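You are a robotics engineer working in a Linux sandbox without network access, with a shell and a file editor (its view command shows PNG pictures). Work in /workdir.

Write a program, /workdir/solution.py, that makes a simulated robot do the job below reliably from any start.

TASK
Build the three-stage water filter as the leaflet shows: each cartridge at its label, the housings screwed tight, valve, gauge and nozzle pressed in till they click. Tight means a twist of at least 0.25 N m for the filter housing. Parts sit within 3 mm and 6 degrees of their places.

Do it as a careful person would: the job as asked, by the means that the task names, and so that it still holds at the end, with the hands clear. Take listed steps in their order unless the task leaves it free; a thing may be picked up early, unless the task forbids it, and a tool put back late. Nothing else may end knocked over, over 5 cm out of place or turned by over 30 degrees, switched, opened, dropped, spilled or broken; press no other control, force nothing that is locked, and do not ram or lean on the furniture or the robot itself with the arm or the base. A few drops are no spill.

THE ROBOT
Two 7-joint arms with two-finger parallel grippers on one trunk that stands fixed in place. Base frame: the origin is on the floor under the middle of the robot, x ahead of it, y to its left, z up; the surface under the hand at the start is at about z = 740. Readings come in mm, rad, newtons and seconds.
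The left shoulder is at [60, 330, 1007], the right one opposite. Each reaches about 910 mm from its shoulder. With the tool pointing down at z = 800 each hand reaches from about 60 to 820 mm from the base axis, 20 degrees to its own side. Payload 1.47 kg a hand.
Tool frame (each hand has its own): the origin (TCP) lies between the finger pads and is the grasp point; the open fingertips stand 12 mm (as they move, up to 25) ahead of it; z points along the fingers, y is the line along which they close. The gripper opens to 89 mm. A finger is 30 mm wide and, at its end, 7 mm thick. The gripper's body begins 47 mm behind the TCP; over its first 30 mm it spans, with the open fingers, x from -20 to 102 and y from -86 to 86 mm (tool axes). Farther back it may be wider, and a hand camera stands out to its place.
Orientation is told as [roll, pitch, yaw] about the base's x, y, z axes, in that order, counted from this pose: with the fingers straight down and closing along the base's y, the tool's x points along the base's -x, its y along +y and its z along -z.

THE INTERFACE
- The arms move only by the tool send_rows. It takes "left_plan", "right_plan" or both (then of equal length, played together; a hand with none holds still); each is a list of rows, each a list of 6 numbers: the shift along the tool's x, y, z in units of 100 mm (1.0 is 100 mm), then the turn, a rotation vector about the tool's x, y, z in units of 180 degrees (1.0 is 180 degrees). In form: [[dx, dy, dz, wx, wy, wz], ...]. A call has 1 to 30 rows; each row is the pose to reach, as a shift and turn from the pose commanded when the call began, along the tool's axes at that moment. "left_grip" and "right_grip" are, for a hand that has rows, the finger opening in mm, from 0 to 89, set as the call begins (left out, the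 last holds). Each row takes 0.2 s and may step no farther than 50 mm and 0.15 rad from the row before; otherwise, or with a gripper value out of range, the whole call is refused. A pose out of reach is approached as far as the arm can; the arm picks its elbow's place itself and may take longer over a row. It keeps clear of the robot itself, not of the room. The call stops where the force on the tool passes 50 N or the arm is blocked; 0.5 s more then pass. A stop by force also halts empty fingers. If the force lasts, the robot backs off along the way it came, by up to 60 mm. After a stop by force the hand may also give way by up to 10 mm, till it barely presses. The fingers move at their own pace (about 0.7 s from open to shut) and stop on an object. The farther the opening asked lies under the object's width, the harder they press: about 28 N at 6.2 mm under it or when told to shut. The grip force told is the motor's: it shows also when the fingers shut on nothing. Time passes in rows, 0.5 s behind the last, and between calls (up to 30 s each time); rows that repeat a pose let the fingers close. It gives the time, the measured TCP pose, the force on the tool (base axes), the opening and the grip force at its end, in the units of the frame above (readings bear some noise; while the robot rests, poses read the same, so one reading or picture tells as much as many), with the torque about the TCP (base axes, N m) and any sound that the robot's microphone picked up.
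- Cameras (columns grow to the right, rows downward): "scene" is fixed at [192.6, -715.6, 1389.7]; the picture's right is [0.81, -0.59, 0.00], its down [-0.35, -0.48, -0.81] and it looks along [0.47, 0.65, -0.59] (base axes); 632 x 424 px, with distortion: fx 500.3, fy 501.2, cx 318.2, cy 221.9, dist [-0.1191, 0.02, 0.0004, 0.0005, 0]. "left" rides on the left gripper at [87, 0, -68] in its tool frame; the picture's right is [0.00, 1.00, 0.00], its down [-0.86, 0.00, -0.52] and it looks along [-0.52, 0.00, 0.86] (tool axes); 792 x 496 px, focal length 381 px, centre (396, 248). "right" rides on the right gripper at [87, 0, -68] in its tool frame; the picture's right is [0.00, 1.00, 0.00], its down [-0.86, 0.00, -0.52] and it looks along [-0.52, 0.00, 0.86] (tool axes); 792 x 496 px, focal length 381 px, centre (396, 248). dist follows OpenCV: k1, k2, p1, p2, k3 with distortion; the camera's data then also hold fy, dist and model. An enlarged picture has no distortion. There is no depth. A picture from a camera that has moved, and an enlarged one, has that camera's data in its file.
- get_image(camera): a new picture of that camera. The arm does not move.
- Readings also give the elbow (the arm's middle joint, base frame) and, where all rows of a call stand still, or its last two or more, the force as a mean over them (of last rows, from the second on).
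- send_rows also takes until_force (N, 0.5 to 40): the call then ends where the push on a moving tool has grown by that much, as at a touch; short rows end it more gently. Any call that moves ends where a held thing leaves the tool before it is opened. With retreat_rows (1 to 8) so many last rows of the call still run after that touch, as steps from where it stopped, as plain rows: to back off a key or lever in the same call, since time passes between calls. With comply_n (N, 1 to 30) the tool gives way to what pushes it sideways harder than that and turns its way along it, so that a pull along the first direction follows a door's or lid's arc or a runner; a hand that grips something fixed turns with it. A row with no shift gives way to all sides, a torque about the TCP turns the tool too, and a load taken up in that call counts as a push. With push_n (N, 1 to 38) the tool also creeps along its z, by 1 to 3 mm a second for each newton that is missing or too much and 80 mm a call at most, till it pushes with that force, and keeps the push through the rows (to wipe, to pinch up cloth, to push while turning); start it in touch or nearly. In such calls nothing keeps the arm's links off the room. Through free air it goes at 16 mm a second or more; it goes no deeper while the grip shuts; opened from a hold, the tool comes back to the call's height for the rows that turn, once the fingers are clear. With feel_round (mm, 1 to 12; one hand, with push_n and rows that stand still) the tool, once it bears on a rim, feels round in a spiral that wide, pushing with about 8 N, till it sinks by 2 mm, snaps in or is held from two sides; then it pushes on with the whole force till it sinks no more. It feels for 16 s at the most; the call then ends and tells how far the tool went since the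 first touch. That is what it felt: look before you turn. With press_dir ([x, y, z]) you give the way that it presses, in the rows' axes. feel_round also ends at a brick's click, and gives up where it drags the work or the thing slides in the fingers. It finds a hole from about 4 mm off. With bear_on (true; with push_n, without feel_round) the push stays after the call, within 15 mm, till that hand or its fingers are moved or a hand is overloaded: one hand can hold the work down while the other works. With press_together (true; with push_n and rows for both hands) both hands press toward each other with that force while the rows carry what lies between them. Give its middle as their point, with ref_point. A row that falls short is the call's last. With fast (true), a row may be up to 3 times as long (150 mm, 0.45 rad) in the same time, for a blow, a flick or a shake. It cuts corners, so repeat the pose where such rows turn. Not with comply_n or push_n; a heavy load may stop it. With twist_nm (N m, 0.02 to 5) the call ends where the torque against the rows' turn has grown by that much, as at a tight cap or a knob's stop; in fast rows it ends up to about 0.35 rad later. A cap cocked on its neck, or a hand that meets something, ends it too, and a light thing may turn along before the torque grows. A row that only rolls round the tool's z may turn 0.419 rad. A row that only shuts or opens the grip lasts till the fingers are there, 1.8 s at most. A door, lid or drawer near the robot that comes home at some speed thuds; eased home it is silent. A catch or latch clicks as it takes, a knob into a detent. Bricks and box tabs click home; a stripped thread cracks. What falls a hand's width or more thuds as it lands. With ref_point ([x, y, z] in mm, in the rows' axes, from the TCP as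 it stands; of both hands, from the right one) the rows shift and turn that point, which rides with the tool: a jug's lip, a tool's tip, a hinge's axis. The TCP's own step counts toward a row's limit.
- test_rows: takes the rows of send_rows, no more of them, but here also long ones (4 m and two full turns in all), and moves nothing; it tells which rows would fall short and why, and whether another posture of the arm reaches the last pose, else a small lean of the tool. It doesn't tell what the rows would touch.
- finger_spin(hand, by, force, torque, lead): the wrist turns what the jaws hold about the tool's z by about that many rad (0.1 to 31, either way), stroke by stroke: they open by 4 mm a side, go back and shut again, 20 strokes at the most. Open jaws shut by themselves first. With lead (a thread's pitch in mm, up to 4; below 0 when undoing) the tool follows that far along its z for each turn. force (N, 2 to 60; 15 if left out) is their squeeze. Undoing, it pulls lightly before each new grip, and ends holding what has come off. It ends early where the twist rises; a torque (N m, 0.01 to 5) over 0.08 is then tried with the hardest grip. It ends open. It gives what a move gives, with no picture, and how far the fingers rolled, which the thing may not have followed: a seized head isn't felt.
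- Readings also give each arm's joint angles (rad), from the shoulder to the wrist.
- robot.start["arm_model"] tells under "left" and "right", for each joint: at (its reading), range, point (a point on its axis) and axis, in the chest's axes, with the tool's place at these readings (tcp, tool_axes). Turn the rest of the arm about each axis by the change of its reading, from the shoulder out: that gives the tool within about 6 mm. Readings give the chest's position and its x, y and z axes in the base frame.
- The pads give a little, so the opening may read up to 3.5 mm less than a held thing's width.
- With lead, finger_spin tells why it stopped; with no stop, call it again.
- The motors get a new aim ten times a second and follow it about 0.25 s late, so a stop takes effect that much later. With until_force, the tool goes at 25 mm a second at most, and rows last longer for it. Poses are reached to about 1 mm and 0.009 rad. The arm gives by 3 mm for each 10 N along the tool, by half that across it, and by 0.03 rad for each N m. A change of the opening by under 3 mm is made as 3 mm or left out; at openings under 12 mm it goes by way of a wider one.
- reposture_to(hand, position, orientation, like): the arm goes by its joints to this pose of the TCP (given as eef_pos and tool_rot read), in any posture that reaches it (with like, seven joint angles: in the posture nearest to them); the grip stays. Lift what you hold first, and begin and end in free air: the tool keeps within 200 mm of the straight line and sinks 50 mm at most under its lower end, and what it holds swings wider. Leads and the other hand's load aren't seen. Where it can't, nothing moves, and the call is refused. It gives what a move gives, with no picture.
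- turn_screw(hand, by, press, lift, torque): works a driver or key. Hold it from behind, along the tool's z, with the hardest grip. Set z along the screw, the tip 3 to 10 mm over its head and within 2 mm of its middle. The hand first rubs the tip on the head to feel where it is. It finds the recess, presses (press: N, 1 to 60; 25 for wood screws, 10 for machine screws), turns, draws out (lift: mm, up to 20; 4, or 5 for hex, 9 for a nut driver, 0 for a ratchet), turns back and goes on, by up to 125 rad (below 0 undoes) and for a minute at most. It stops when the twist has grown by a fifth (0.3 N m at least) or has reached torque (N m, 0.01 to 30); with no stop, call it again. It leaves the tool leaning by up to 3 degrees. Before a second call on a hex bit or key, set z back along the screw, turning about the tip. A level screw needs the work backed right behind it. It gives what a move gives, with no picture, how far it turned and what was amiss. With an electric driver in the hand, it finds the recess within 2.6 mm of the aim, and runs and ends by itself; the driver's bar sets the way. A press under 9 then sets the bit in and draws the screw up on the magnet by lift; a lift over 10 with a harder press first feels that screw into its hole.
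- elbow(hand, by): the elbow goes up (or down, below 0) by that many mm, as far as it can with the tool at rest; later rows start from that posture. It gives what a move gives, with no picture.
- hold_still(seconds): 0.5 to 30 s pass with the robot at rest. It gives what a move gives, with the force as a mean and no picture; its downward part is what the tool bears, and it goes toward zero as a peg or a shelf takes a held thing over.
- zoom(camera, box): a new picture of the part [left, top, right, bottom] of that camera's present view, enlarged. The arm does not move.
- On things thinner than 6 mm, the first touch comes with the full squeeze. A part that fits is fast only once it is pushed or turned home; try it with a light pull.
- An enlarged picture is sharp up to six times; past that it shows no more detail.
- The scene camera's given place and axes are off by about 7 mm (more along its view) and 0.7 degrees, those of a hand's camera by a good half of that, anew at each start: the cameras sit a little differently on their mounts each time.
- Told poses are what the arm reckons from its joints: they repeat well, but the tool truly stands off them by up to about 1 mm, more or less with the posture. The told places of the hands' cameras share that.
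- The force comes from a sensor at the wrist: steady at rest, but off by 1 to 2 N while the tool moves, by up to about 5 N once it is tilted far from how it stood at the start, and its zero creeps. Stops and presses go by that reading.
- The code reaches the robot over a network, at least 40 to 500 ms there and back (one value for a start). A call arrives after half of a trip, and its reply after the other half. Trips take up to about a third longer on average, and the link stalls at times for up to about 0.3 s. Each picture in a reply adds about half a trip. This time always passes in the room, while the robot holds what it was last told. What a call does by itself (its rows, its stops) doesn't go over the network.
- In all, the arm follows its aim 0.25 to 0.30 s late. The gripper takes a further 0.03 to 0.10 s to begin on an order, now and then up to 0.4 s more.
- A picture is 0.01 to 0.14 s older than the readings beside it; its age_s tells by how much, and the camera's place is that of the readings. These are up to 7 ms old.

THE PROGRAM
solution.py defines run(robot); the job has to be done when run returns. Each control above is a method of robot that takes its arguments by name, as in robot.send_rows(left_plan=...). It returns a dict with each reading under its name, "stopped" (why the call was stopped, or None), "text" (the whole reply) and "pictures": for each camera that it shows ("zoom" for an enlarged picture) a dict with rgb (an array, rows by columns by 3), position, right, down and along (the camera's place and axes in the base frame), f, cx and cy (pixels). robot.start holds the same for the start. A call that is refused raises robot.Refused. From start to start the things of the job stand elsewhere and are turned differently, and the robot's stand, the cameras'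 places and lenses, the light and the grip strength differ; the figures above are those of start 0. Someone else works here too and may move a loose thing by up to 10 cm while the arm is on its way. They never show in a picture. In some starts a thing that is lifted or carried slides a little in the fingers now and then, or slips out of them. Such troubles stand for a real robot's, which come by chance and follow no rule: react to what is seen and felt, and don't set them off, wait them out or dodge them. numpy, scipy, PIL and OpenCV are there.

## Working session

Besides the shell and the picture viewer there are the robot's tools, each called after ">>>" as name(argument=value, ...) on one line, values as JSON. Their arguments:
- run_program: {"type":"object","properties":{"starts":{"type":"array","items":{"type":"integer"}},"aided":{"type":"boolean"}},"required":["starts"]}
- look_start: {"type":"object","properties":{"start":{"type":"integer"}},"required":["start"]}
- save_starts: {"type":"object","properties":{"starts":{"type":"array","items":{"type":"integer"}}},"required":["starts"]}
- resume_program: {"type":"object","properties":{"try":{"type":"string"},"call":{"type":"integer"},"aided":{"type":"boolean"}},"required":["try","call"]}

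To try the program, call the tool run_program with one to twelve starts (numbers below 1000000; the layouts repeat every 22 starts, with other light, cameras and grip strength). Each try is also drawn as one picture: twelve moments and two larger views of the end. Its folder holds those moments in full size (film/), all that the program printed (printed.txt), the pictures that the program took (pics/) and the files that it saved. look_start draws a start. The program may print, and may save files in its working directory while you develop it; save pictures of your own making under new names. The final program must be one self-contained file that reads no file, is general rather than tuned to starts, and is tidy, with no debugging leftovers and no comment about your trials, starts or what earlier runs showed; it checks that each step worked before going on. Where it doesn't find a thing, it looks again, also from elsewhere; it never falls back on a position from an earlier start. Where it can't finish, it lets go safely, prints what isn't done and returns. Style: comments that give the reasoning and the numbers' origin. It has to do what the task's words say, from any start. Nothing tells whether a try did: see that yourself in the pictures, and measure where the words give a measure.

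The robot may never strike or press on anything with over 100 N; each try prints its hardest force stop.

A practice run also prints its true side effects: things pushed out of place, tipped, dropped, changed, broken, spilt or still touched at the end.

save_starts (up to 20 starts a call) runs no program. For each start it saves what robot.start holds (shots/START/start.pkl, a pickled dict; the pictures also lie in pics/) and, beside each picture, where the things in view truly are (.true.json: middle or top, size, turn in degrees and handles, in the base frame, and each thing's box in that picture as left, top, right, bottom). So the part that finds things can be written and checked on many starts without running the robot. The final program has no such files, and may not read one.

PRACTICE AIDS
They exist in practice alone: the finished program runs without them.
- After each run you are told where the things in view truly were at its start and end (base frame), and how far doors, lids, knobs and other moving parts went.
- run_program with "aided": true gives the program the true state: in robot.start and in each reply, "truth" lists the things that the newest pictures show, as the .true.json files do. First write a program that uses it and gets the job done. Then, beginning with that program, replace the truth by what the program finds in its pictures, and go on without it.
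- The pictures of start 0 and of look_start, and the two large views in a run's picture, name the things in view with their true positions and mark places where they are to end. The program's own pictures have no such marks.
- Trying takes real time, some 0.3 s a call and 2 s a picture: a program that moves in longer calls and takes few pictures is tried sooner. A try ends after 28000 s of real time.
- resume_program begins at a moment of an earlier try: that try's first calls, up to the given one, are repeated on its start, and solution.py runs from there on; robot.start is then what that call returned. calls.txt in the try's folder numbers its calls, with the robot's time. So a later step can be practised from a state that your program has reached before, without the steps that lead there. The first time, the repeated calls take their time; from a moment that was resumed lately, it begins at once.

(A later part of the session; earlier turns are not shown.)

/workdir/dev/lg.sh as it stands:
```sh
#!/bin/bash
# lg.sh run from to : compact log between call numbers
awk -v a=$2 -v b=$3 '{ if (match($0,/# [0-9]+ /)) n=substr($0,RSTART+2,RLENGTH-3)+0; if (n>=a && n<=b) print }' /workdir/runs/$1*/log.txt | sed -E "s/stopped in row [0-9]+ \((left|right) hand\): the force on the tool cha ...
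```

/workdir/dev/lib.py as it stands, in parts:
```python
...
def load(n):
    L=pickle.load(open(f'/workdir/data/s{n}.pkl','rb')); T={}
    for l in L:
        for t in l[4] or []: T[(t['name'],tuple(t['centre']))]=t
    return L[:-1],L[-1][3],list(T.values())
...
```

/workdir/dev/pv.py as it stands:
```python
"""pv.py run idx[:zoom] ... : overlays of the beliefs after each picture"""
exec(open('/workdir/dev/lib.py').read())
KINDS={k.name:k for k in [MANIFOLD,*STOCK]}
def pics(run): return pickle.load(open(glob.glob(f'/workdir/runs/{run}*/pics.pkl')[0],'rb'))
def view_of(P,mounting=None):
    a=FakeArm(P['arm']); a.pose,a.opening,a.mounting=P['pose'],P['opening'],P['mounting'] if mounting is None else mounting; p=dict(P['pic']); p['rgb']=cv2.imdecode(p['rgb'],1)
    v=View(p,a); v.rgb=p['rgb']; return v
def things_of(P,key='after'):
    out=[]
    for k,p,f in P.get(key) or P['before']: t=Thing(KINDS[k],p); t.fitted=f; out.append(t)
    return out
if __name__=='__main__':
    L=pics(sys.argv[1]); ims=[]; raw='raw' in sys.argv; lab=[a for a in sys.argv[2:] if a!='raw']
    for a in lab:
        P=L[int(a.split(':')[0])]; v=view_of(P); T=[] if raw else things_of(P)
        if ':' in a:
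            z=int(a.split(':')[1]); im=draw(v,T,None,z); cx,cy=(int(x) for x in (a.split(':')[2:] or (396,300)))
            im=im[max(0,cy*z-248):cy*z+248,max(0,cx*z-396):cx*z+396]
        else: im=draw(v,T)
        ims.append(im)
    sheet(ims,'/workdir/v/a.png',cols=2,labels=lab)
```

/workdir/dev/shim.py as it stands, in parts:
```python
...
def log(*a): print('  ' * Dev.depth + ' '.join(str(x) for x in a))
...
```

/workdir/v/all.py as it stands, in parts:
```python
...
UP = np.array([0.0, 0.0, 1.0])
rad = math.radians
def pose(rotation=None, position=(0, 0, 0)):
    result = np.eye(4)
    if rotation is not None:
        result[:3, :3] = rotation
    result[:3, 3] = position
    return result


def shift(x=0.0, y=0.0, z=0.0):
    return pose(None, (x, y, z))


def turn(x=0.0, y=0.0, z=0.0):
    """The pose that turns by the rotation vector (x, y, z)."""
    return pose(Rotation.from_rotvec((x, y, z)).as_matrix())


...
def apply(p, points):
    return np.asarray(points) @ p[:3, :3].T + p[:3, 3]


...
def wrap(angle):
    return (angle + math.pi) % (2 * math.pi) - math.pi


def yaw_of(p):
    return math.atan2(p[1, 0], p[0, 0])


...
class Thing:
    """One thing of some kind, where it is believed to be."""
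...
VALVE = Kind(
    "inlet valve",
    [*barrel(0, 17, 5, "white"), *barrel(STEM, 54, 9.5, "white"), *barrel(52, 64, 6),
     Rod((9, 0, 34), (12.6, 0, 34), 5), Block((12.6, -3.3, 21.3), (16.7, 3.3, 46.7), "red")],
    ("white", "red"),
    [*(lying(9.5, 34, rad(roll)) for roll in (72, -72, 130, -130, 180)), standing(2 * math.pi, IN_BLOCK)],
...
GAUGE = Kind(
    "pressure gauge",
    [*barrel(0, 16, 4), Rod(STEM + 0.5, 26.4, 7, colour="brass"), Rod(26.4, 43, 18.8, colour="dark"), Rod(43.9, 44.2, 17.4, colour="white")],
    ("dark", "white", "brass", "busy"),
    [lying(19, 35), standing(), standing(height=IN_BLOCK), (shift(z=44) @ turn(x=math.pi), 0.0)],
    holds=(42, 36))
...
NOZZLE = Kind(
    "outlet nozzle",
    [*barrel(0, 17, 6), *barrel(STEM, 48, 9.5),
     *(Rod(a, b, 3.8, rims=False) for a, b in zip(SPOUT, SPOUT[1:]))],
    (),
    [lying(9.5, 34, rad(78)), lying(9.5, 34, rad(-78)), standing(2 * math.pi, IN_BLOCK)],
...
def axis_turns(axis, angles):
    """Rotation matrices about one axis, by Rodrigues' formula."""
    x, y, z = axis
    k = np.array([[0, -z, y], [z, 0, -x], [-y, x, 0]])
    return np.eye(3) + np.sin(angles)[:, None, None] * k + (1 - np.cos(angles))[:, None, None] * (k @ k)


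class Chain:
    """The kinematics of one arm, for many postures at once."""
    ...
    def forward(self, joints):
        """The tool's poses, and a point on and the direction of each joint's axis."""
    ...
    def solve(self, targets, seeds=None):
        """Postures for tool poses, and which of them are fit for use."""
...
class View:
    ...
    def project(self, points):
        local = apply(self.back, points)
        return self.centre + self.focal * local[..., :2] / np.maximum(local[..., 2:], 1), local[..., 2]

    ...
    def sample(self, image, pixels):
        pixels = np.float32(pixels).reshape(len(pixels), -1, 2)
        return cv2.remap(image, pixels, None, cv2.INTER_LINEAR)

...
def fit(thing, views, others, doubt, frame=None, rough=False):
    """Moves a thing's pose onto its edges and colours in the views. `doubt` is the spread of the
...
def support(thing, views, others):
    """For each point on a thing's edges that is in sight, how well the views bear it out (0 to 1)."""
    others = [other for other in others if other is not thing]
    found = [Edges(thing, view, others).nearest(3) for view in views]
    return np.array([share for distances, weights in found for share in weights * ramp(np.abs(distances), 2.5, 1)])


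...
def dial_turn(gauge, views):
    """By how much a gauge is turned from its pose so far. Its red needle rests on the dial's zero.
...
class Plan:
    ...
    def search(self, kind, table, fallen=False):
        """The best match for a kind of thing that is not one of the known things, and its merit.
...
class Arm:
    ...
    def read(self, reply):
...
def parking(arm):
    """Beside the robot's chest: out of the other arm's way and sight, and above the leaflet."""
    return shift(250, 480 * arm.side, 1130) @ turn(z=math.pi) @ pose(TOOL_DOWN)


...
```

View /workdir/v/a.png

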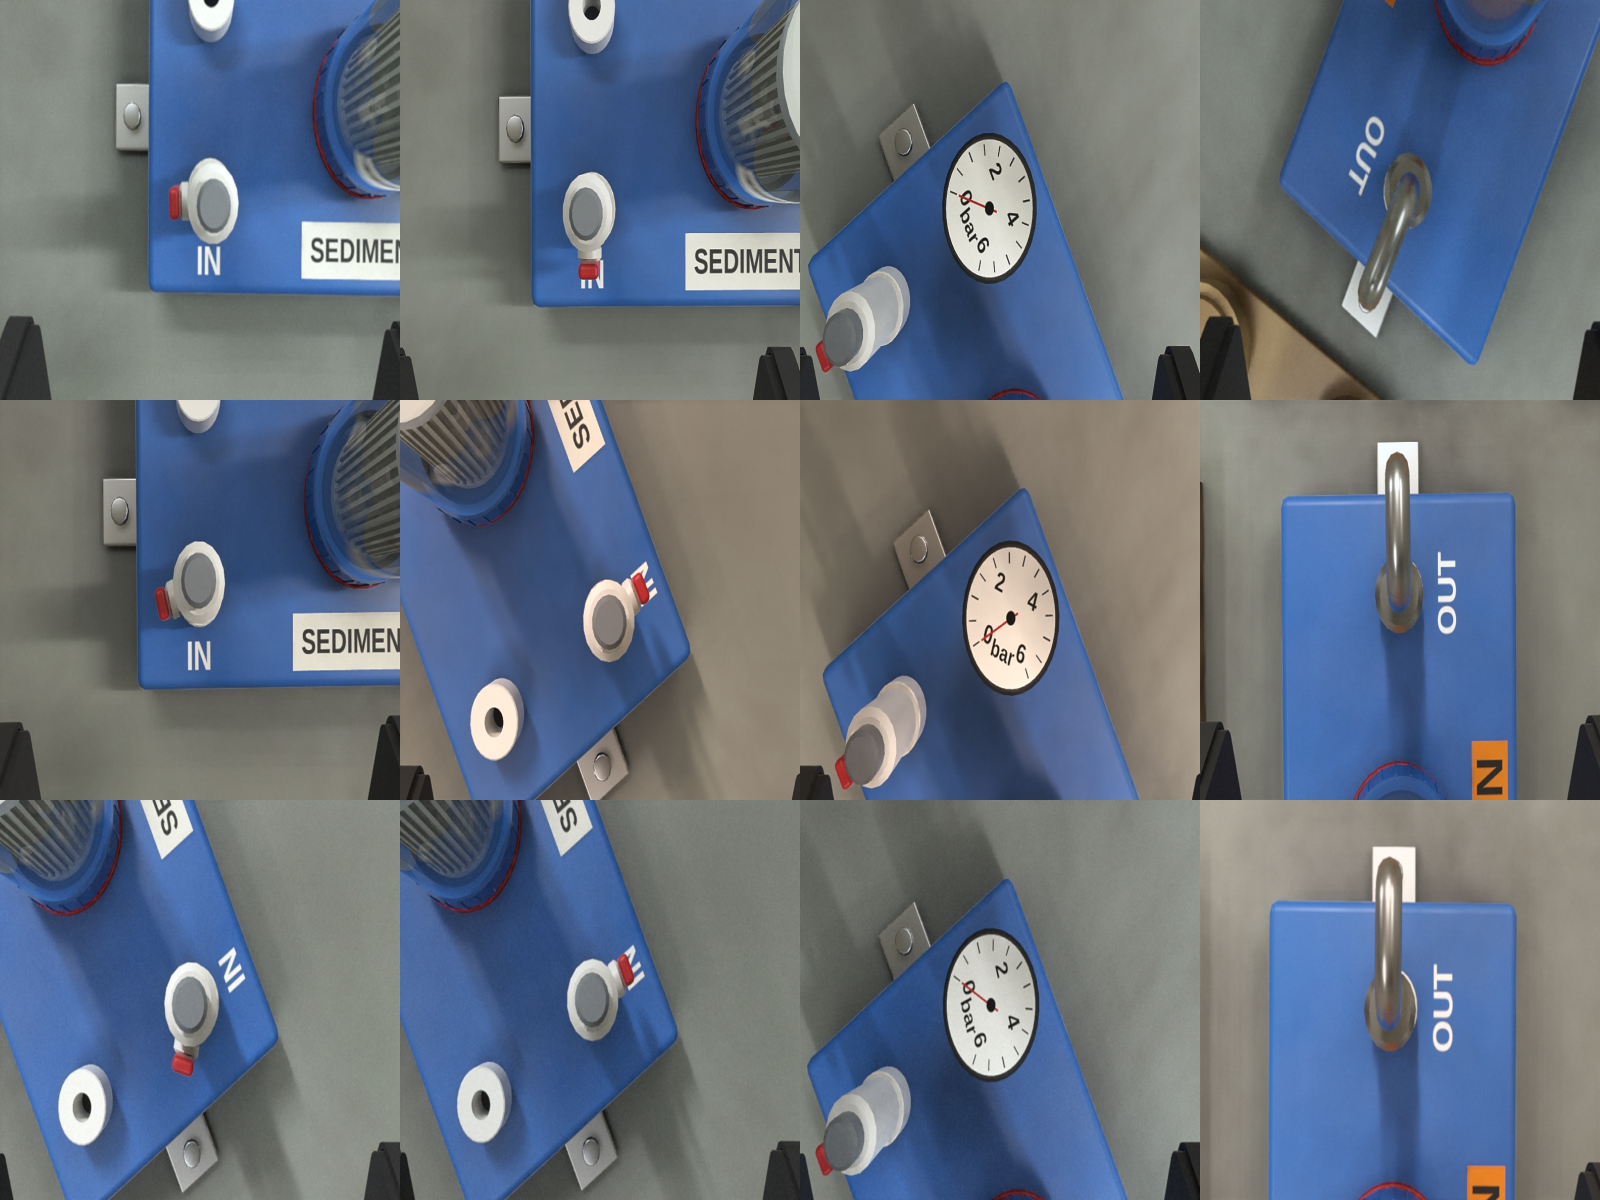

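```bash
cd /workdir && grep -n "err \|come_to [a-z]* lean" runs/054_start122/log.txt | cut -c1-140 | head -20; cat runs/054_start122/printed.txt | tail -5; cat > dev/t58.py <<'E'
exec(open('/workdir/dev/pv.py').read().split("\nif __name__")[0])
def dw(a): return (a+180)%360-180
def tops():
  for f in sorted(glob.glob('/workdir/runs/05[4-9]*/log.txt')):
    run=f.split('/')[-2]; L=pics(run); k=None
    for l in open(f):
        m=re.search(r'> top (\w+ \w+)',l)
        if m: k=m.group(1)
        m=re.search(r'picture (\d+) ',l)
        if m and k and L[int(m.group(1))]['pic']['f']>400:
            i=int(m.group(1)); tr=[t for t in (L[i]['truth'] or [])+(L[i-1]['truth'] or []) if t['name']==k]
            yield run,k,L[i-1],L[i],(tr[0]['yaw']-(90 if 'valve' in k else 0) if tr else np.nan); k=None
def peak(A,s):
    w=np.maximum(s-(s.max()+np.median(s))/2,0); return np.angle(w@np.exp(1j*A))
def est(t,v):
    c=Thing(t.kind,t.pose); fit(c,[v],(),(1,1,0,0,0,0)); A=np.radians(np.arange(-20,21.))
    e=peak(A,np.array([support(Thing(t.kind,c.pose@turn(z=a)),[v],()).sum() for a in A]))
    r=np.nan
    if t.kind is GAUGE: r=dial_turn(c,[v])
    if t.kind is VALVE:
        A=np.radians(np.arange(360)); pts=np.array([(r,0,46) for r in (13.5,14.5,15.5)])@axis_turns(UP,A).transpose(0,2,1)
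        r=peak(A,v.sample(v.colours['red'],v.project(apply(c.pose,pts))[0]).mean(1))
    return np.degrees([e,r])
if __name__=='__main__':
  for run,k,P,Z,tr in tops():
    t=[x for x in things_of(P) if x.kind.name==k][0]; y=math.degrees(yaw_of(t.pose)); ref=tr if tr==tr else y
    print(run,k[-6:],'true' if tr==tr else 'none',f'old {dw(y-ref):.1f}','plain',dw(y-ref+est(t,view_of(P))),'zoom',dw(y-ref+est(t,view_of(Z))))
E
python3 dev/t58.py | sort -k2,2 -s
```

```text
70:  < come_to right lean 16/16 cost 3.0 w 6 s 0 o 20 back 0/0 err [-0.8  0.6  0. ] tilt 0/0 yaw 0/-87.0
79:  < cock off [-1.5 -5.  -0.9] err [-0.1 -0.3 -0.9] tilt 7/7 yaw -0/-90.0
84:  < come_to right lean 16/16 cost 2.9 w 6 s 0 o 20 back 0/0 err [-0.5 -0.4 -0.9] tilt 7/7 yaw -1/-90.0
98:  < measure_load [641.1 157.3 817.1] share 0.85 err [ 0.3 -0.8 -0.9] tilt 7/6 yaw 74/-18.0
104:  < measure_load [639.9 158.2 797.3] share 0.86 err [ 0.1 -0.9 -0.7] tilt 7/5 yaw 74/-18.0
115:  < see_in_place merit 0.62 err [0.5 0.5 0. ] tilt 0/0 yaw -90/-18.0
124:    gone? seal ring False moved 1.7 err [0.2 0.2 0. ] tilt 0/0 yaw 0/-87.0
125:  < come_to right lean 0/0 cost 0.9 w 6 s 0 o 20 back 0/0 err [0.2 0.2 0. ] tilt 0/0 yaw 0/-87.0
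134:  < cock off [-6.6  0.9 -1.4] err [ 0.7  0.  -1.4] tilt 10/10 yaw -0/-82.0
139:  < come_to right lean 0/0 cost 0.7 w 6 s 0 o 20 back 0/0 err [ 0.9  0.1 -1.4] tilt 10/10 yaw 0/-82.0
154:  < measure_load [639.1  70.9 817.3] share 0.68 err [-0.6  1.1  0.2] tilt 8/8 yaw -135/142.0
160:  < measure_load [640.2  70.6 797.4] share 0.73 err [-0.6  1.7 -0.6] tilt 7/8 yaw -135/142.0
171:  < see_in_place merit 0.29 err [1.5 1.5 0. ] tilt 0/0 yaw -90/143.0
181:  < come_to right lean 0/0 cost 0.8 w 6 s 0 o 20 back 0/0 err [1.1 0.4 0. ] tilt 0/0 yaw -0/-87.0
190:  < cock off [-6.5  0.9 -1. ] err [ 1.1 -0.5 -1. ] tilt 9/11 yaw 0/-89.0
195:  < come_to right lean 0/0 cost 0.6 w 6 s 0 o 20 back 0/0 err [ 1.2 -0.3 -1. ] tilt 9/11 yaw 0/-89.0
209:  < measure_load [640.2 -18.5 817.9] share 0.75 err [-0.9 -0.3 -0.1] tilt 8/8 yaw -60/-147.0
215:  < measure_load [640.7 -18.3 797.4] share 0.72 err [-0.4 -0.1 -0.7] tilt 7/8 yaw -60/-147.0
226:  < see_in_place merit 0.36 err [-0.5  1.5  0. ] tilt 0/0 yaw -90/-145.0
236:      gone? outlet nozzle True moved 0.0 err [ 1.1  0.8 -0.7] tilt 0/0 yaw -62/-70.0
[171] Trying again, as the outlet nozzle seems not to be where it was.
[326] Trying again, as the carbon cartridge left the fingers.
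[683] Trying again, as the outlet nozzle left the fingers.
[700] Trying again, as the outlet nozzle seems not to be where it was.
[815] END calls 815 t 2069 cpu 428 pics 132
054_start122  gauge none old 0.0 plain [3.62 0.38] zoom [-0.21  0.2 ]
054_start122  gauge none old 0.0 plain [-4.33 -0.1 ] zoom [ 2.71 -0.  ]
054_start124  gauge true old 0.9 plain [7.95 1.01] zoom [2.39 0.87]
054_start124  gauge true old 0.7 plain [4.53 0.65] zoom [7.8  0.84]
054_start124  gauge true old 0.7 plain [2.52 0.49] zoom [2.26 0.51]
054_start124  gauge true old 0.5 plain [4.08 0.61] zoom [6.92 0.77]
054_start124  gauge true old 1.5 plain [0.08 1.3 ] zoom [2.22 1.27]
054_start124  gauge true old 0.6 plain [-1.85  0.23] zoom [6.01 0.17]
054_start125  gauge true old -1.0 plain [-2.97  0.69] zoom [-5.1   0.51]
054_start125  gauge true old 1.0 plain [-3.16  0.27] zoom [2.88 0.36]
054_start125  gauge true old 0.6 plain [6.55 0.72] zoom [3.49 0.7 ]
054_start125  gauge true old 0.2 plain [3.04 0.95] zoom [1.23 0.98]
054_start122  valve none old 0.0 plain [-3.77 -1.28] zoom [-3.59 -1.42]
054_start122  valve none old 0.0 plain [7.54 3.3 ] zoom [6.01 2.43]
054_start124  valve true old -0.9 plain [1.63 0.22] zoom [1.44 0.38]
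054_start124  valve true old 0.8 plain [4.   0.48] zoom [ 2.98 -0.25]
054_start125  valve true old 0.7 plain [ 0.57 -0.64] zoom [ 0.33 -0.59]
054_start125  valve true old -0.9 plain [-3.17 -0.38] zoom [-3.65  0.29]
054_start122 nozzle none old 0.0 plain [-0.05   nan] zoom [-0.43   nan]
054_start122 nozzle none old 0.0 plain [-0.07   nan] zoom [-0.13   nan]
054_start124 nozzle true old -1.5 plain [-1.37   nan] zoom [-1.39   nan]
054_start124 nozzle true old -0.9 plain [-1.04   nan] zoom [-1.31   nan]
054_start124 nozzle true old -2.8 plain [-2.05   nan] zoom [-2.18   nan]
054_start125 nozzle true old -1.2 plain [-1.18   nan] zoom [-4.91   nan]
054_start125 nozzle true old -1.5 plain [-1.2  nan] zoom [-1.18   nan]
054_start125 nozzle true old -3.7 plain [-2.58   nan] zoom [-4.95   nan]
054_start125 nozzle true old -3.4 plain [-2.69   nan] zoom [-4.03   nan]
054_start125 nozzle true old -3.6 plain [-2.62   nan] zoom [1.02  nan]
054_start125 nozzle true old 1.2 plain [1.02  nan] zoom [0.94  nan]
```

```bash
cd /workdir && python3 - <<'E'
exec(open('/workdir/dev/pv.py').read().split("\nif __name__")[0])
L=pics('054_start122'); print([(P['call'],len(P['truth']) if P['truth'] is not None else None) for P in L])
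E
dev/lg.sh 054_start122 160 215 | cut -c1-200; ls runs/054_start122 runs/054_start122/film
```

```text
[(8, 15), (10, 16), (12, 16), (15, 15), (19, 15), (21, 16), (23, 16), (26, 16), (29, 16), (31, 16), (34, 16), (37, 16), (42, 16), (45, 16), (48, 16), (50, 16), (55, 16), (57, 16), (60, 16), (64, 16), (71, 16), (74, 16), (85, 16), (87, 16), (94, 16), (99, 16), (106, 16), (109, 16), (121, 16), (123, 16), (130, 16), (136, 16), (143, 16), (146, 16), (157, 16), (159, 16), (166, 16), (171, 16), (177, 16), (179, 16), (181, 16), (183, 16), (187, 16), (202, 16), (210, 16), (226, 16), (233, 16), (242, 16), (250, 16), (254, 16), (263, 16), (271, 16), (276, 16), (284, 16), (292, 16), (299, 16), (306, 16), (315, 16), (320, 16), (330, 16), (333, 16), (335, 16), (337, 16), (341, 16), (350, 16), (359, 0), (365, 0), (373, 0), (383, 0), (388, 0), (396, 0), (409, 0), (427, 0), (434, 0), (448, 0), (466, 0), (481, 0), (489, 0), (497, 0), (507, 0), (524, 0), (533, 0), (538, 0), (549, 0), (553, 0), (555, 0), (559, 0), (560, 0), (580, 0), (583, 0), (585, 0), (588, 0), (589, 0), (594, 0), (608, 0), (613, 0), (620, 0), (622, 0), (624, 0), (627, 0), (628, 0), (656, 0), (658, 0), (660, 0), (663, 0), (664, 0), (672, 0), (681, 0), (688, 0), (690, 0), (693, 0), (696, 0), (700, 0), (706, 0), (708, 0), (711, 0), (714, 0), (718, 0), (732, 0), (738, 0), (748, 0), (756, 0), (769, 0), (771, 0), (774, 0), (777, 0), (778, 0), (802, 0), (804, 0), (807, 0), (810, 0), (811, 0)]
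 # 160 333s R send 1 [650.8 -39. 822.8] F [-0.6 0.3 0.4] w 9.6 
 # 161 338s R send 22 {u: 2} [650.6 -38.7 809. ] F [-0.3 0.3 0.3] w 9.6 TOUCH
 # 162 340s R send 4 {u: 2} [650.6 -38.7 809. ] F [-0.5 0.1 0.4] w 9.6 TOUCH
 # 163 341s R send 1 [650.6 -38.7 809. ] F [-0.4 0. 0.4] w 9.6 
 # 164 342s R send 1 {g: 20.0} [650.7 -38.7 809.1] F [-0.2 0. 0.5] w 19.6 
 # 165 344s R send 7 [650.2 -39.1 878.8] F [-0.4 0.2 -0.3] w 19.6 
 # 166 picture 36 right insert
 > see_in_place seal ring seal ring
 < see_in_place merit 0.36 err [-0.5 1.5 0. ] tilt 0/0 yaw -90/-145.0
== call 166 t 344 cpu 50
> prepare
 > take pressure gauge
 > come_to pressure gauge
 # 167 376s R send 1 {g: 51.48} [650.4 -39. 879. ] F [-0.7 0. 0. ] w 51.6 
 # 168 377s R send 1 [650.3 -38.8 893.8] F [-1.3 0. -0.6] w 51.6 
 # 170 382s R send 2 [714.9 -43.1 872.3] F [-0.8 -0.2 0.6] w 51.6 
 # 171 picture 37 right come_to
 gone? outlet nozzle True moved 0.0 err [ 1.1 0.8 -0.7] tilt 0/0 yaw -62/-70.0
Trying again, as the outlet nozzle seems not to be where it was.
> recover
 # 172 384s R send 1 {g: 65.6} [714.6 -42.8 872.3] F [-0.6 0.1 0.1] w 65.6 
 # 173 385s R send 2 [714.5 -42.9 902. ] F [-1.1 0.7 -0.3] Tz -0.06 w 65.6 
 # 176 393s R send 1 {g: 89.0} [615.4 -42.7 980.4] F [-0.7 0.1 0.1] w 88.4 
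 > take_stock
 < take_stock missing []
> prepare
 > take pressure gauge
 > come_to pressure gauge
 # 184 434s R send 1 {g: 51.48} [628.2 6.7 980. ] F [-0.7 0. 0. ] w 51.6 
 # 186 437s R send 2 [715.2 -42.5 872.3] F [-0.7 -0.2 0.4] w 51.6 
 # 187 picture 42 right come_to
 gone? outlet nozzle True moved 0.0 err [ 1.1 0.9 -0.7] tilt 0/0 yaw -64/-70.0
 < come_to right lean 30/60 cost 1.5 w 37 s 0 o 51 back 0/0 err [0.9 0.9 0.1] tilt 0/0 yaw 0/17.0
 # 188 439s R send 1 [716.1 -42.6 872.2] F [-0.5 0.1 0.1] w 51.6 
 # 189 445s R send 28 {u: 5} [715.9 -41.6 802.2] F [-0.6 0. 0. ] w 51.6 
 # 190 446s R send 1 {g: 0.0} [715.9 -41.7 802.8] F [-0.5 -0.1 0.2] w 37.2 
 # 191 449s R send 10 {u: 14} [715.9 -41.9 832.7] F [-0.7 0.2 -0.6] w 37.2 
 > set_down
 # 192 451s R send 5 [715.7 -42.2 937.1] F [-0.7 0.3 -0.7] w 37.2 
 # 195 460s R send 4 [416.3 14.5 806.2] F [-0.7 -0.1 -0.2] w 36.8 
 # 196 467s R send 30 {u: 3} [415.7 13.6 770.6] F [-0.8 -0.2 -0.4] w 36.8 
 # 197 469s R send 11 {u: 3} [415.9 13.9 765.3] F [-0.8 -0.1 0.4] w 36.8 TOUCH
 # 198 471s R send 7 {u: 3} [415.8 13.9 765.3] F [-0.9 -0.1 0.4] w 36.8 TOUCH
 # 199 472s R send 1 [415.8 13.9 765.3] F [-0.9 0. 0.2] w 36.8 
 # 200 473s R send 1 {g: 52.2} [415.8 13.9 765.3] F [-0.8 0. 0.1] w 51.6 
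 # 201 475s R send 7 [416. 13.8 835.2] F [-0.6 -0.2 0.3] w 51.6 
 # 202 picture 43 right set_down
 > take inlet valve
 > come_to inlet valve
 # 203 490s R send 3 [416.1 13.7 895.7] F [-0.6 -0.2 -0.2] w 51.6 
 # 206 496s L send 1 {g: 48.02} [ 250.4 480.1 1129.9] F [0. 0.4 0. ] w 48.4 
 # 209 503s L send 3 [775.4 124.7 841.2] F [-0.4 0.5 0.2] w 48.4 
 # 210 picture 44 left come_to
 gone? leaflet False moved 3.5 
 gone? fitting block False moved 2.3 err [ 2.7 -0.1 0. ] tilt 90/0 yaw 111/-160.0
 gone? inlet valve False moved 1.5 err [2.2 1.7 0.4] tilt 90/90 yaw 124/124.0
 < come_to left lean 15/15 cost 1.3 w 34 s -19 o 48 back 0/0 err [2.2 1.7 0.4] tilt 90/90 yaw 124/124.0
 # 211 504s L send 1 [776.8 125.2 840. ] F [-0.2 0.7 -0.1] w 48.4 
 # 212 511s L send 28 {u: 5} [776.8 125.4 770.4] F [0.1 0.5 0.1] w 48.4 
 # 213 512s L send 1 [776.9 125.3 769.4] F [0. 0.4 0.2] w 48.4 
 # 214 514s L send 1 {g: 0.0} [777. 125.1 769.8] F [0.4 0.5 2.1] w 26.8 
 # 215 517s L send 10 {u: 14} [776.2 125.1 799.4] F [ 0. 0.5 -0.3] w 26.8 
 > set_down
runs/054_start122:
calls.txt
film
film.png
log.txt
pics
pics.pkl
printed.txt
solution.py
state130.pkl
state166.pkl
state226.pkl
state250.pkl
state271.pkl
state292.pkl
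state315.pkl
state359.pkl
state383.pkl
state422.pkl
state461.pkl
state519.pkl
state589.pkl
state60.pkl
state664.pkl
state94.pkl

runs/054_start122/film:
00_0s.png
01_49s.png
02_112s.png
03_194s.png
04_271s.png
05_459s.png
06_642s.png
07_936s.png
08_1113s.png
09_1438s.png
10_1685s.png
11_2069s.png
```

View /workdir/runs/054_start122/film.png

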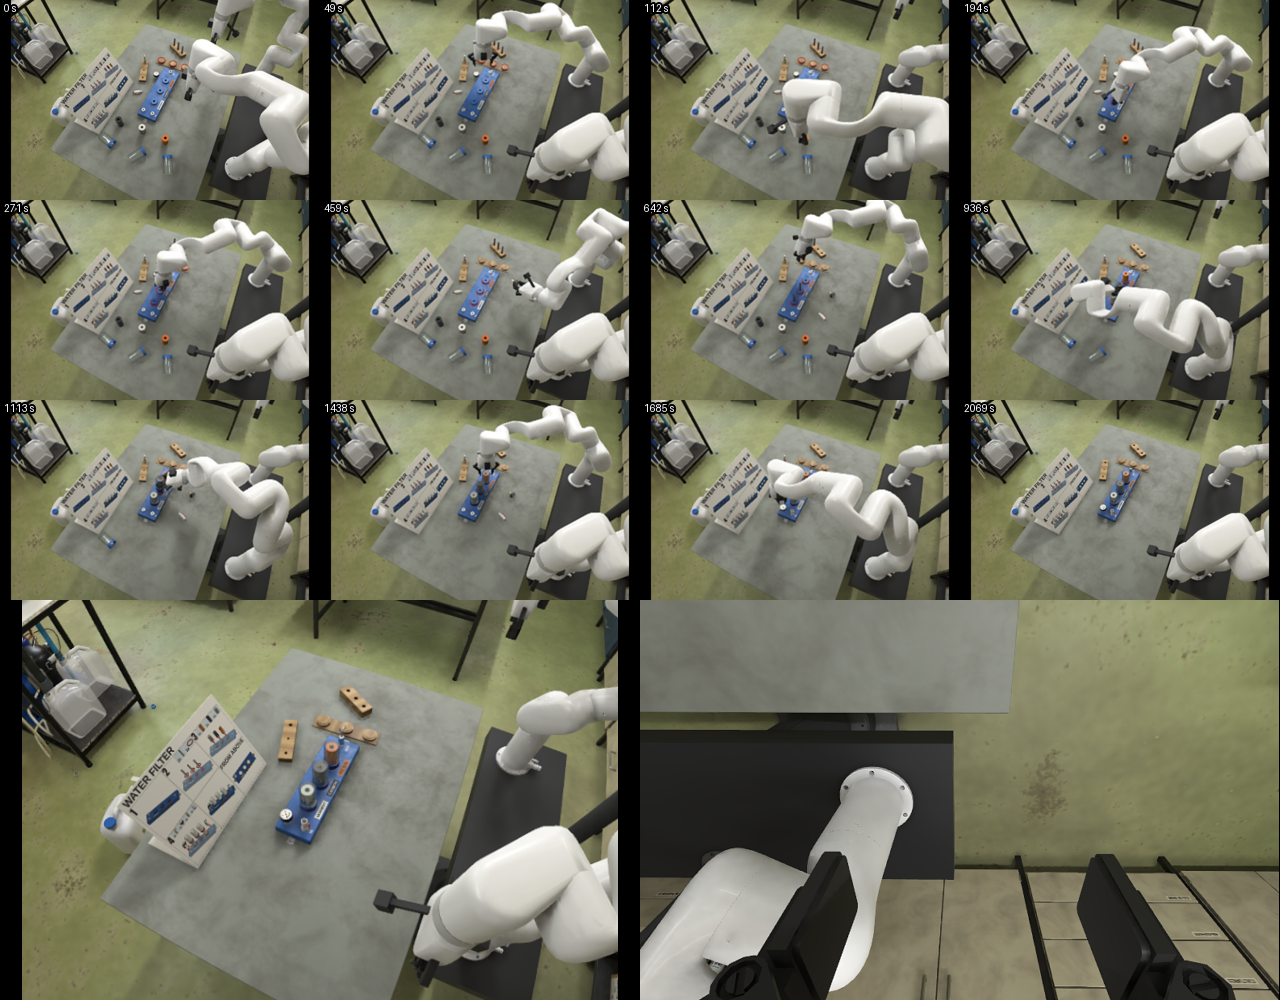

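```bash
cd /workdir && grep -n "meet the other" runs/0[45]*/log.txt | cut -c1-420; sed -n 572,582p runs/054_start124/calls.txt | cut -c1-400; dev/lg.sh 054_start124 690 900 '^ *# [0-9]+ [0-9]+s' | cut -c1-200
```

```text
runs/054_start124/log.txt:818:    # 580 1312s R send 4  [410.8 247.5 911. ] F [0.4 0.9 1.6] Tz -0.12 w 66.0  ['right hand out of reach, approached as far as the arm can: row 4 (row 4: the arm would meet the other arm; short by 19.0 mm and 0.035 rad)']
runs/054_start124/log.txt:879:    # 632 1422s R send 3  [415.5 247.8 899.6] F [0.3 0.9 1.4] Tz -0.14 w 66.0  ['right hand out of reach, approached as far as the arm can: row 3 (row 3: the arm would meet the other arm; short by 18.0 mm and 0.07 rad)']
runs/054_start124/log.txt:927:    # 672 1498s R send 3  [408.9 247.2 912.7] F [0.6 0.4 1.2] Tz -0.07 w 66.0  ['right hand out of reach, approached as far as the arm can: row 3 (row 3: the arm would meet the other arm; short by 20.0 mm and 0.035 rad)']
572 1302.9 s reposture_to
573 1304.7 s send_rows
574 1306.9 s send_rows
575 1308.5 s send_rows
576 1310.2 s send_rows
577 1311.8 s send_rows
578 1313.0 s send_rows
579 1316.4 s reposture_to
580 1319.7 s reposture_to
581 1322.1 s reposture_to
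582 1323.7 s reposture_to
 # 690 picture 138 left pictures_from
 # 692 picture 139 left pictures_from
 # 694 picture 140 left pictures_from
 # 698 picture 141 right pictures_from
 # 700 picture 142 right pictures_from
 # 702 picture 143 right pictures_from
 # 705 picture 144 right pictures_from
 > take_stock
 < take_stock missing ['filter housing']
> take filter housing
 > come_to filter housing
 # 710 picture 145 right come_to
 < come_to right lean 40/50 cost 0.5 w 52 s 0 o 66 back 0/0 err [ 0.8 0.9 -0. ] tilt 90/90 yaw -90/90.0
> insert filter housing
 # 718 picture 146 right aim
 > measure_load
 < measure_load [640. 108. 883.6] share 0.14 err [ 1.6 -0.5 1.6] tilt 1/37 yaw -30/162.0
 > mouth filter housing
 < mouth [ 0.1 -0.4 118.3]
 > lower
 # 731 picture 147 right aim
 > measure_load
 < measure_load [648.9 99.5 882.7] share 0.08 err [ 5.4 -3.5 -22.6] tilt 7/39 yaw -29/163.0
 > mouth filter housing
 < mouth [ 0. -0.3 118.2]
 # 733 picture 148 right aim
 > measure_load
 < measure_load [658.1 94.7 883.4] share 0.07 err [ 13.2 -8. -22.3] tilt 10/45 yaw -28/166.0
 > mouth filter housing
 < mouth [ -0. -0.5 118.3]
 # 735 picture 149 right aim
 > measure_load
 < measure_load [641.4 104.1 882.2] share 0.11 err [ 11.2 -6.2 -23.8] tilt 2/55 yaw -28/169.0
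 > mouth filter housing
 < mouth [ -0.3 -0.9 118.2]
 > lower
 # 769 picture 150 right insert
 > see_in_place filter housing filter housing
 < see_in_place merit 0.56 err [ 0.1 -0.5 0. ] tilt 0/0 yaw -90/98.0
> tighten filter housing
 > feel_in_place filter housing filter housing
 > set_fingers_on filter housing
 < set_fingers_on 34.2
== 10 filter housing call 784 t 1843 cpu 311
> take filter housing
 > come_to filter housing
 # 788 picture 151 left come_to
 < come_to left lean 51/40 cost 1.2 w 52 s 0 o 66 back 0/0 err [-0.5 -0.1 0. ] tilt 90/90 yaw 173/121.0
> insert filter housing
 # 797 picture 152 left aim
 > measure_load
 < measure_load [639.9 19.3 882.1] share 0.65 err [-0.3 -0.7 0.1] tilt 0/0 yaw 45/-135.0
 > mouth filter housing
 < mouth [ -0.6 -0.1 117.8]
 > lower
 # 806 picture 153 left insert
 > see_in_place filter housing filter housing
 < see_in_place merit 0.51 err [ 0. -0.5 0. ] tilt 0/0 yaw -90/-135.0
> tighten filter housing
 > feel_in_place filter housing filter housing
 > set_fingers_on filter housing
 < set_fingers_on 34.3
== 11 filter housing call 818 t 1989 cpu 315
Trying again, as no filter housing is to be seen.
> recover
 # 823 picture 154 left pictures_from
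 # 825 picture 155 left pictures_from
 # 827 picture 156 left pictures_from
 # 829 picture 157 left pictures_from
 > take_stock
 < take_stock missing ['filter housing']
 # 832 picture 158 left pictures_from
 # 834 picture 159 left pictures_from
 # 836 picture 160 left pictures_from
 # 839 picture 161 left pictures_from
 # 844 picture 162 right pictures_from
 # 846 picture 163 right pictures_from
 # 848 picture 164 right pictures_from
 # 851 picture 165 right pictures_from
 > take_stock
 gone? pressure gauge True moved 0.0 err [50. 54.5 1. ] tilt 90/90 yaw 151/46.0
 < take_stock missing []
> take filter housing
 > come_to filter housing
 # 856 picture 166 right come_to
 < come_to right lean 30/60 cost 0.4 w 52 s 0 o 66 back 0/0 err [-0.1 0.1 1. ] tilt 90/90 yaw -36/-125.0
> insert filter housing
 # 866 picture 167 right aim
 > measure_load
 < measure_load [640.6 -69.5 882.5] share 0.65 err [-0.4 -0.3 0.5] tilt 0/0 yaw 15/-64.0
 > mouth filter housing
 < mouth [ 0. 0. 118.]
 > lower
 # 876 picture 168 right insert
 > see_in_place filter housing filter housing
 < see_in_place merit 0.21 err [-0. -0.5 0. ] tilt 0/0 yaw -90/-64.0
> tighten filter housing
 > feel_in_place filter housing filter housing
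 > set_fingers_on filter housing
 < set_fingers_on 35.1
== 12 inlet valve call 890 t 2214 cpu 339
> take inlet valve
 > come_to inlet valve
 # 895 picture 169 right come_to
 < come_to right lean 30/60 cost 0.5 w 26 s 0 o 40 back 0/0 err [0.2 0.1 0.3] tilt 90/90 yaw -142/-142.0
> insert inlet valve
```

```bash
cd /workdir && sed -n 808,819p runs/054_start124/log.txt | cut -c1-330; grep -c REFUSED runs/05*/log.txt; grep -h REFUSED runs/05*/log.txt | cut -d' ' -f4- | sed 's/^ *# *[0-9]* *//' | cut -c1-200 | sed 's/[0-9.]\+/N/g' | sort | uniq -c | sort -rn | head; python3 - <<'E'
exec(open('/workdir/dev/pv.py').read().split("\nif __name__")[0])
L=pics('054_start124'); st=pickle.load(open(sorted(glob.glob('runs/054_start124/state*.pkl'))[0],'rb'))
ch={h:Chain(st['model'][h],shift(z=1007)) for h in('left','right')}
class A: side=1
j,_=ch['left'].solve(parking(A)); print(j); print(ch['left'].forward(j)[1][0])
print(L[145]['pose']); j,_=ch['right'].solve(L[145]['pose']); print(ch['right'].forward(j)[1][0])
E
```

```text
  < take_stock missing ['filter housing']
> take filter housing
  > come_to filter housing
    # 573 1300s R send 1 {'right_grip': 65.75} [ 371.  -239.9 1097.1] F [0.8 0.4 2. ] Tz -0.03 w 66.0  
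    # 574 1303s R repo   [ 477.3  -37.2 1065.6] F [0.6 0.7 1.6] Tz -0.08 w 66.0  
    # 575 reposture_to REFUSED it found no way there; nothing moved
    # 576 1305s R send 3  [ 483.    19.8 1041.6] F [0.7 0.6 1.8] Tz -0.09 w 66.0  
    # 577 1307s R send 3  [ 479.6   80.5 1013.6] F [0.6 1.  1.6] Tz -0.14 w 66.0  
    # 578 1308s R send 3  [465.4 143.1 980.3] F [0.6 1.  1.6] Tz -0.14 w 66.0  
    # 579 1310s R send 4  [439.6 203.6 942.5] F [0.1 0.4 1.3] Tz -0.05 w 66.0  
    # 580 1312s R send 4  [410.8 247.5 911. ] F [0.4 0.9 1.6] Tz -0.12 w 66.0  ['right hand out of reach, approached as far as the arm can: row 4 (row 4: the arm would meet the other arm; short by 19.0 mm and 0.035 rad)']
Trying again, as the right arm falls short of its goal.
runs/050_start116/log.txt:2
runs/050_start130/log.txt:0
runs/051_start120/log.txt:1
runs/051_start129/log.txt:1
runs/051_start131/log.txt:0
runs/052_start110/log.txt:0
runs/052_start113/log.txt:0
runs/052_start114/log.txt:1
runs/052_start117/log.txt:1
runs/053_start113/log.txt:0
runs/053_start119/log.txt:0
runs/053_start121/log.txt:0
runs/054_start122/log.txt:1
runs/054_start124/log.txt:5
runs/054_start125/log.txt:1
      8 N reposture_to REFUSED it found no way there; nothing moved
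      5 reposture_to REFUSED it found no way there; nothing moved
[[-0.67 -0.76  0.    2.2  -0.    1.7  -0.67]]
[[  60.    330.   1007.  ]
 [  60.    330.   1007.  ]
 [ -98.35  204.99 1219.46]
 [ -68.57  228.59 1255.64]
 [ 190.25  432.91 1376.54]
 [ 190.25  432.91 1376.54]
 [ 249.93  480.01 1279.51]]
[[  0.76   0.01   0.64 404.1 ]
 [  0.01  -1.     0.01 261.  ]
 [  0.64  -0.    -0.76 843.  ]
 [  0.     0.     0.     1.  ]]
[[  60.   -330.   1007.  ]
 [  60.   -330.   1007.  ]
 [ 115.73 -143.18 1225.74]
 [ 132.34 -107.48 1190.99]
 [ 257.21  184.43 1041.05]
 [ 257.21  184.43 1041.05]
 [ 307.54  259.72  957.52]]
```

```bash
cd /workdir && cat > dev/t59.py <<'E'
exec(open('/workdir/dev/t58.py').read().split("\nif __name__")[0])
def stripes(t,v):
    pts=apply(t.pose,[(x,y,78) for x in np.arange(8,21,0.5) for y in np.arange(-5.5,5.6,0.25)])
    px=v.project(pts)[0]; gx,gy=(v.sample(im,px)[:,0] for im in v.slopes)
    ex,ey=(v.project(pts+d)[0]-px for d in t.pose[:3,:2].T)
    g=(gx*ex[:,:1]+gy*ex[:,1:])+1j*(gx*ey[:,:1]+gy*ey[:,1:])
    z=-g**2; a=np.angle(z.sum())/2
    for _ in range(3): a=np.angle((z*(np.abs(wrap(np.angle(z)-2*a))<0.6)).sum())/2
    return a
for run,k,P,Z,tr in tops():
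    t=[x for x in things_of(P) if x.kind.name==k][0]; y=math.degrees(yaw_of(t.pose)); ref=tr if tr==tr else y; v=view_of(P); out=[]
    for start in (0,-10,10):
        c=Thing(t.kind,t.pose@turn(z=rad(start)))
        if t.kind is NOZZLE:
            s=Thing(NOZZLE,c.pose)
            for _ in range(2): s.pose=s.pose@turn(z=stripes(s,v))
            fit(c,[v],(),(0.8,0.8,0,0,0,0.12),c.pose); out+=[dw(math.degrees(yaw_of(x.pose))-ref) for x in (c,s)]
        elif t.kind is VALVE:
          for _ in range(2):
            fit(c,[v],(),(1,1,0,0,0,0)); A=np.radians(np.arange(360)); pts=np.array([(r,0,46) for r in (13.5,14.5,15.5)])@axis_turns(UP,A).transpose(0,2,1)
            c.pose=c.pose@turn(z=peak(A,v.sample(v.colours['pink'],v.project(apply(c.pose,pts))[0]).mean(1))); out.append(dw(math.degrees(yaw_of(c.pose))-ref))
    if out: print(run,k[-6:],'true' if tr==tr else 'none',f'old {dw(y-ref):.1f}',np.array(out))
E
python3 dev/t59.py | sort -k2,2 -s;  dev/lg.sh 054_start125 640 720 | cut -c1-200
```

```text
054_start122  valve none old 0.0 [-1.48 -1.54 -1.77 -1.59 -1.73 -1.57]
054_start122  valve none old 0.0 [3.14 3.09 3.35 3.14 3.12 3.09]
054_start124  valve true old -0.9 [0.39 0.45 0.62 0.5  0.67 0.5 ]
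054_start124  valve true old 0.8 [-0.04 -0.22  0.06 -0.21  0.13 -0.2 ]
054_start125  valve true old 0.7 [-0.97 -1.51 -1.23 -1.58 -1.13 -1.55]
054_start125  valve true old -0.9 [0.73 1.04 0.57 1.01 7.69 1.09]
054_start122 nozzle none old 0.0 [-0.43 -0.05 -1.52 -0.64 -0.3   0.43]
054_start122 nozzle none old 0.0 [ 7.35  0.5  -0.14  0.52  7.59  1.29]
054_start124 nozzle true old -1.5 [-1.15 -0.59 -1.28 -0.45 -1.03 -0.5 ]
054_start124 nozzle true old -0.9 [-1.13 -0.79 -1.29 -0.77 -0.98 -0.74]
054_start124 nozzle true old -2.8 [-1.07 -0.33 -1.26 -0.3  -0.9  -0.28]
054_start125 nozzle true old -1.2 [-1.36 -1.01 -1.47 -0.99 -1.07 -0.94]
054_start125 nozzle true old -1.5 [-0.55  1.39 -0.68  1.43 -0.42  1.73]
054_start125 nozzle true old -3.7 [-2.15  0.49 -2.18  0.77 -1.94  0.48]
054_start125 nozzle true old -3.4 [-1.73  1.05 -1.88  1.04 -1.56  1.03]
054_start125 nozzle true old -3.6 [-2.14  0.49 -2.32  0.64 -2.01  0.79]
054_start125 nozzle true old 1.2 [0.94 1.81 0.84 1.53 1.06 1.65]
 < inspect foot 772.1 err [ 1.1 -1.1 0.1] tilt 1/0 yaw 179/-90.0
 > top inlet valve
 good [0 0 1 1 1 1 1 1 1 1 0 0] [[ 4.2 20. 20. 20. 20. 20. 20. 10.8 -4.8 7.1 16.4 -4.8]
 [18.1 18.1 18.1 18.1 18.1 18.1 18.1 18.1 18.1 18.1 18.1 18.1]]
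 # 643 1518s L send 1 [632. 171.7 882.2] F [-2.5 0.1 -0.8] Tz 0.12 w 88.5 
 # 645 picture 102 left seat
 < top
== 13 pressure gauge call 645 t 1518 cpu 164
> take pressure gauge
 > come_to pressure gauge
 # 646 1524s L send 1 {g: 51.58} [632.2 171.7 882.5] F [-2.4 0.4 -1. ] Tz 0.14 w 51.6 
 # 647 1525s L send 1 [631.6 171.7 897.5] F [-2.4 0. -0.6] Tz 0.11 w 51.6 
 # 650 1529s L send 3 [458.3 -16.1 845.6] F [ 0.9 -1.6 -1.6] w 51.6 
 # 651 picture 103 left come_to
 gone? outlet nozzle False moved 1.7 err [ 2.7 -1.8 0.4] tilt 90/90 yaw -163/-163.0
 < come_to left lean 32/60 cost 1.3 w 38 s 0 o 52 back 0/0 err [-0.1 -1.5 -0.2] tilt 90/90 yaw 61/60.0
 # 652 1530s L send 1 [459.1 -16.6 845.5] F [ 1.2 -1.9 -2.1] w 51.6 
 # 653 1536s L send 28 {u: 5} [459. -16.4 775.3] F [ 0.8 -1.9 -2. ] Tz -0.06 w 51.6 
 # 654 1537s L send 1 {g: 0.0} [458.6 -16.5 775.3] F [ 0.9 -1.9 -1.9] w 37.2 
 # 655 1540s L send 10 {u: 14} [458.4 -16.4 805.5] F [ 0.6 -1.6 -2.6] Tz -0.05 w 37.2 
 # 656 TEST DROP pressure gauge [458.4 -16.4 805.4]
Trying again, as the pressure gauge left the fingers.
> recover
 # 657 1542s L send 1 {g: 76.1} [458.4 -16.4 805.4] F [ 0.9 -1.6 -2.1] w 75.9 
 # 658 1544s L send 5 [458.7 -16.2 909.8] F [ 0.9 -1.8 -2.4] Tz -0.05 w 75.9 
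 # 663 1554s R send 1 {g: 89.0} [ 439.1 -101.4 980.6] F [-0.5 0.6 -0.4] w 88.8 
 > take_stock
 gone? outlet nozzle False moved 2.2 
 < take_stock missing []
> take pressure gauge
 > come_to pressure gauge
 # 673 1595s L send 1 {g: 21.47} [ 249.9 480.5 1129.5] F [-0.6 -0.4 -0.9] w 21.6 
 # 676 1601s L send 2 [481.7 -13.2 869.4] F [-4.4 1. -0.4] Tz 0.23 w 21.6 
 # 677 picture 108 left come_to
 < come_to left lean 60/52 cost 2.2 w 7 s 0 o 21 back 0/45 
 # 678 1602s L send 1 [480.8 -14.6 869.1] F [-4.1 1.1 0.1] Tz 0.2 w 21.6 
 # 679 1608s L send 28 {u: 5} [480.6 -14. 799.8] F [-4.2 0.9 0.2] Tz 0.2 w 21.6 
 # 680 1609s L send 1 {g: 0.0} [480.7 -13.9 799.9] F [-4. 0.9 0.4] Tz 0.22 w 8.1 
 # 681 1612s L send 10 {u: 14} [480.3 -14.2 829.7] F [-3.9 1. -0.4] Tz 0.18 w 8.1 
> set_down
Trying again, as the pressure gauge is held so that it can't be set down.
> recover
 # 682 1614s L send 5 [480. -14.2 934.6] F [-4.2 0.8 -0.5] Tz 0.22 w 8.1 
 > set_down
 # 684 1615s L send 4 [469.7 -6.6 924.5] F [-4. 0.6 -0.1] Tz 0.22 w 8.1 
 # 685 1617s L send 4 [458.8 1.6 917.3] F [-3.7 0.8 -0.3] Tz 0.15 w 8.1 
 # 686 1618s L send 4 [448.7 11.7 910.6] F [-3.6 0.6 -0.1] Tz 0.17 w 8.1 
 # 687 1620s L send 4 [439.3 21.6 903.9] F [-3.6 1. -0.5] Tz 0.11 w 8.1 
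 # 688 1621s L send 4 [429.3 30.9 896.6] F [-3.4 0.6 -0.2] Tz 0.12 w 8.1 
 # 689 1622s L send 3 [428.6 30.2 821.8] F [-3.6 0.6 -0.5] Tz 0.13 w 8.1 
 # 690 1629s L send 30 {u: 3} [429.3 30.7 786.5] F [-3.3 0.7 -0.3] Tz 0.11 w 8.1 
 # 691 1633s L send 21 {u: 3} [429.1 30.9 769.6] F [-3.2 0.8 0.3] Tz 0.14 w 8.1 TOUCH
 # 692 1634s L send 7 {u: 3} [429. 30.9 769.5] F [-3.3 0.9 0.5] Tz 0.15 w 8.1 TOUCH
 # 693 1635s L send 1 [429. 30.9 769.5] F [-3.2 1.1 0.2] Tz 0.12 w 8.1 
 # 694 1636s L send 1 {g: 23.1} [429.2 30.7 770.6] F [-2.8 0.1 1.8] Tz 0.11 w 22.8 
 # 695 1638s L send 7 [428.6 31. 839.8] F [-3.4 0.8 0.1] Tz 0.1 w 22.8 
 # 696 picture 109 left set_down
 gone? pressure gauge False moved 4.3 err [-1.1 -2.7 -0.2] tilt 90/90 yaw 1/-179.0
 # 697 1639s L send 1 {g: 36.8} [428.8 31.1 839.7] F [-3.5 0.6 -0.2] Tz 0.12 w 36.9 
 # 698 1641s L send 3 [428.9 31. 914.9] F [-3.4 1. -0.1] Tz 0.08 w 36.9 
 > take_stock
 gone? pressure gauge False moved 3.7 err [ 1.3 0.1 -0.2] tilt 90/90 yaw 1/-179.0
 < take_stock missing []
> take pressure gauge
 > come_to pressure gauge
 # 713 1666s L send 1 {g: 51.58} [ 249.9 479.3 1129.4] F [-0.7 -0.5 -1.1] w 51.9 
 # 716 1673s L send 3 [446.4 -31.3 840. ] F [ 1.3 -2.3 -1.5] Tz 0.1 w 51.9 
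 # 717 picture 114 left come_to
 gone? pressure gauge False moved 2.8 err [-0.8 -1.7 -0.2] tilt 90/90 yaw 0/-179.0
 # 718 1676s L send 1 {g: 51.58} [446.1 -31.1 839.5] F [ 1.5 -2.1 -2.3] Tz 0.14 w 51.9 
 # 719 1677s L send 2 [443.8 -34.2 839. ] F [ 1.7 -2.4 -2.6] Tz 0.2 w 51.9 
 # 720 picture 115 left come_to
 < come_to left lean 50/40 cost 0.4 w 38 s 0 o 52 back 0/0 err [-0.8 -1.6 -0.2] tilt 90/90 yaw 1/-179.0
```

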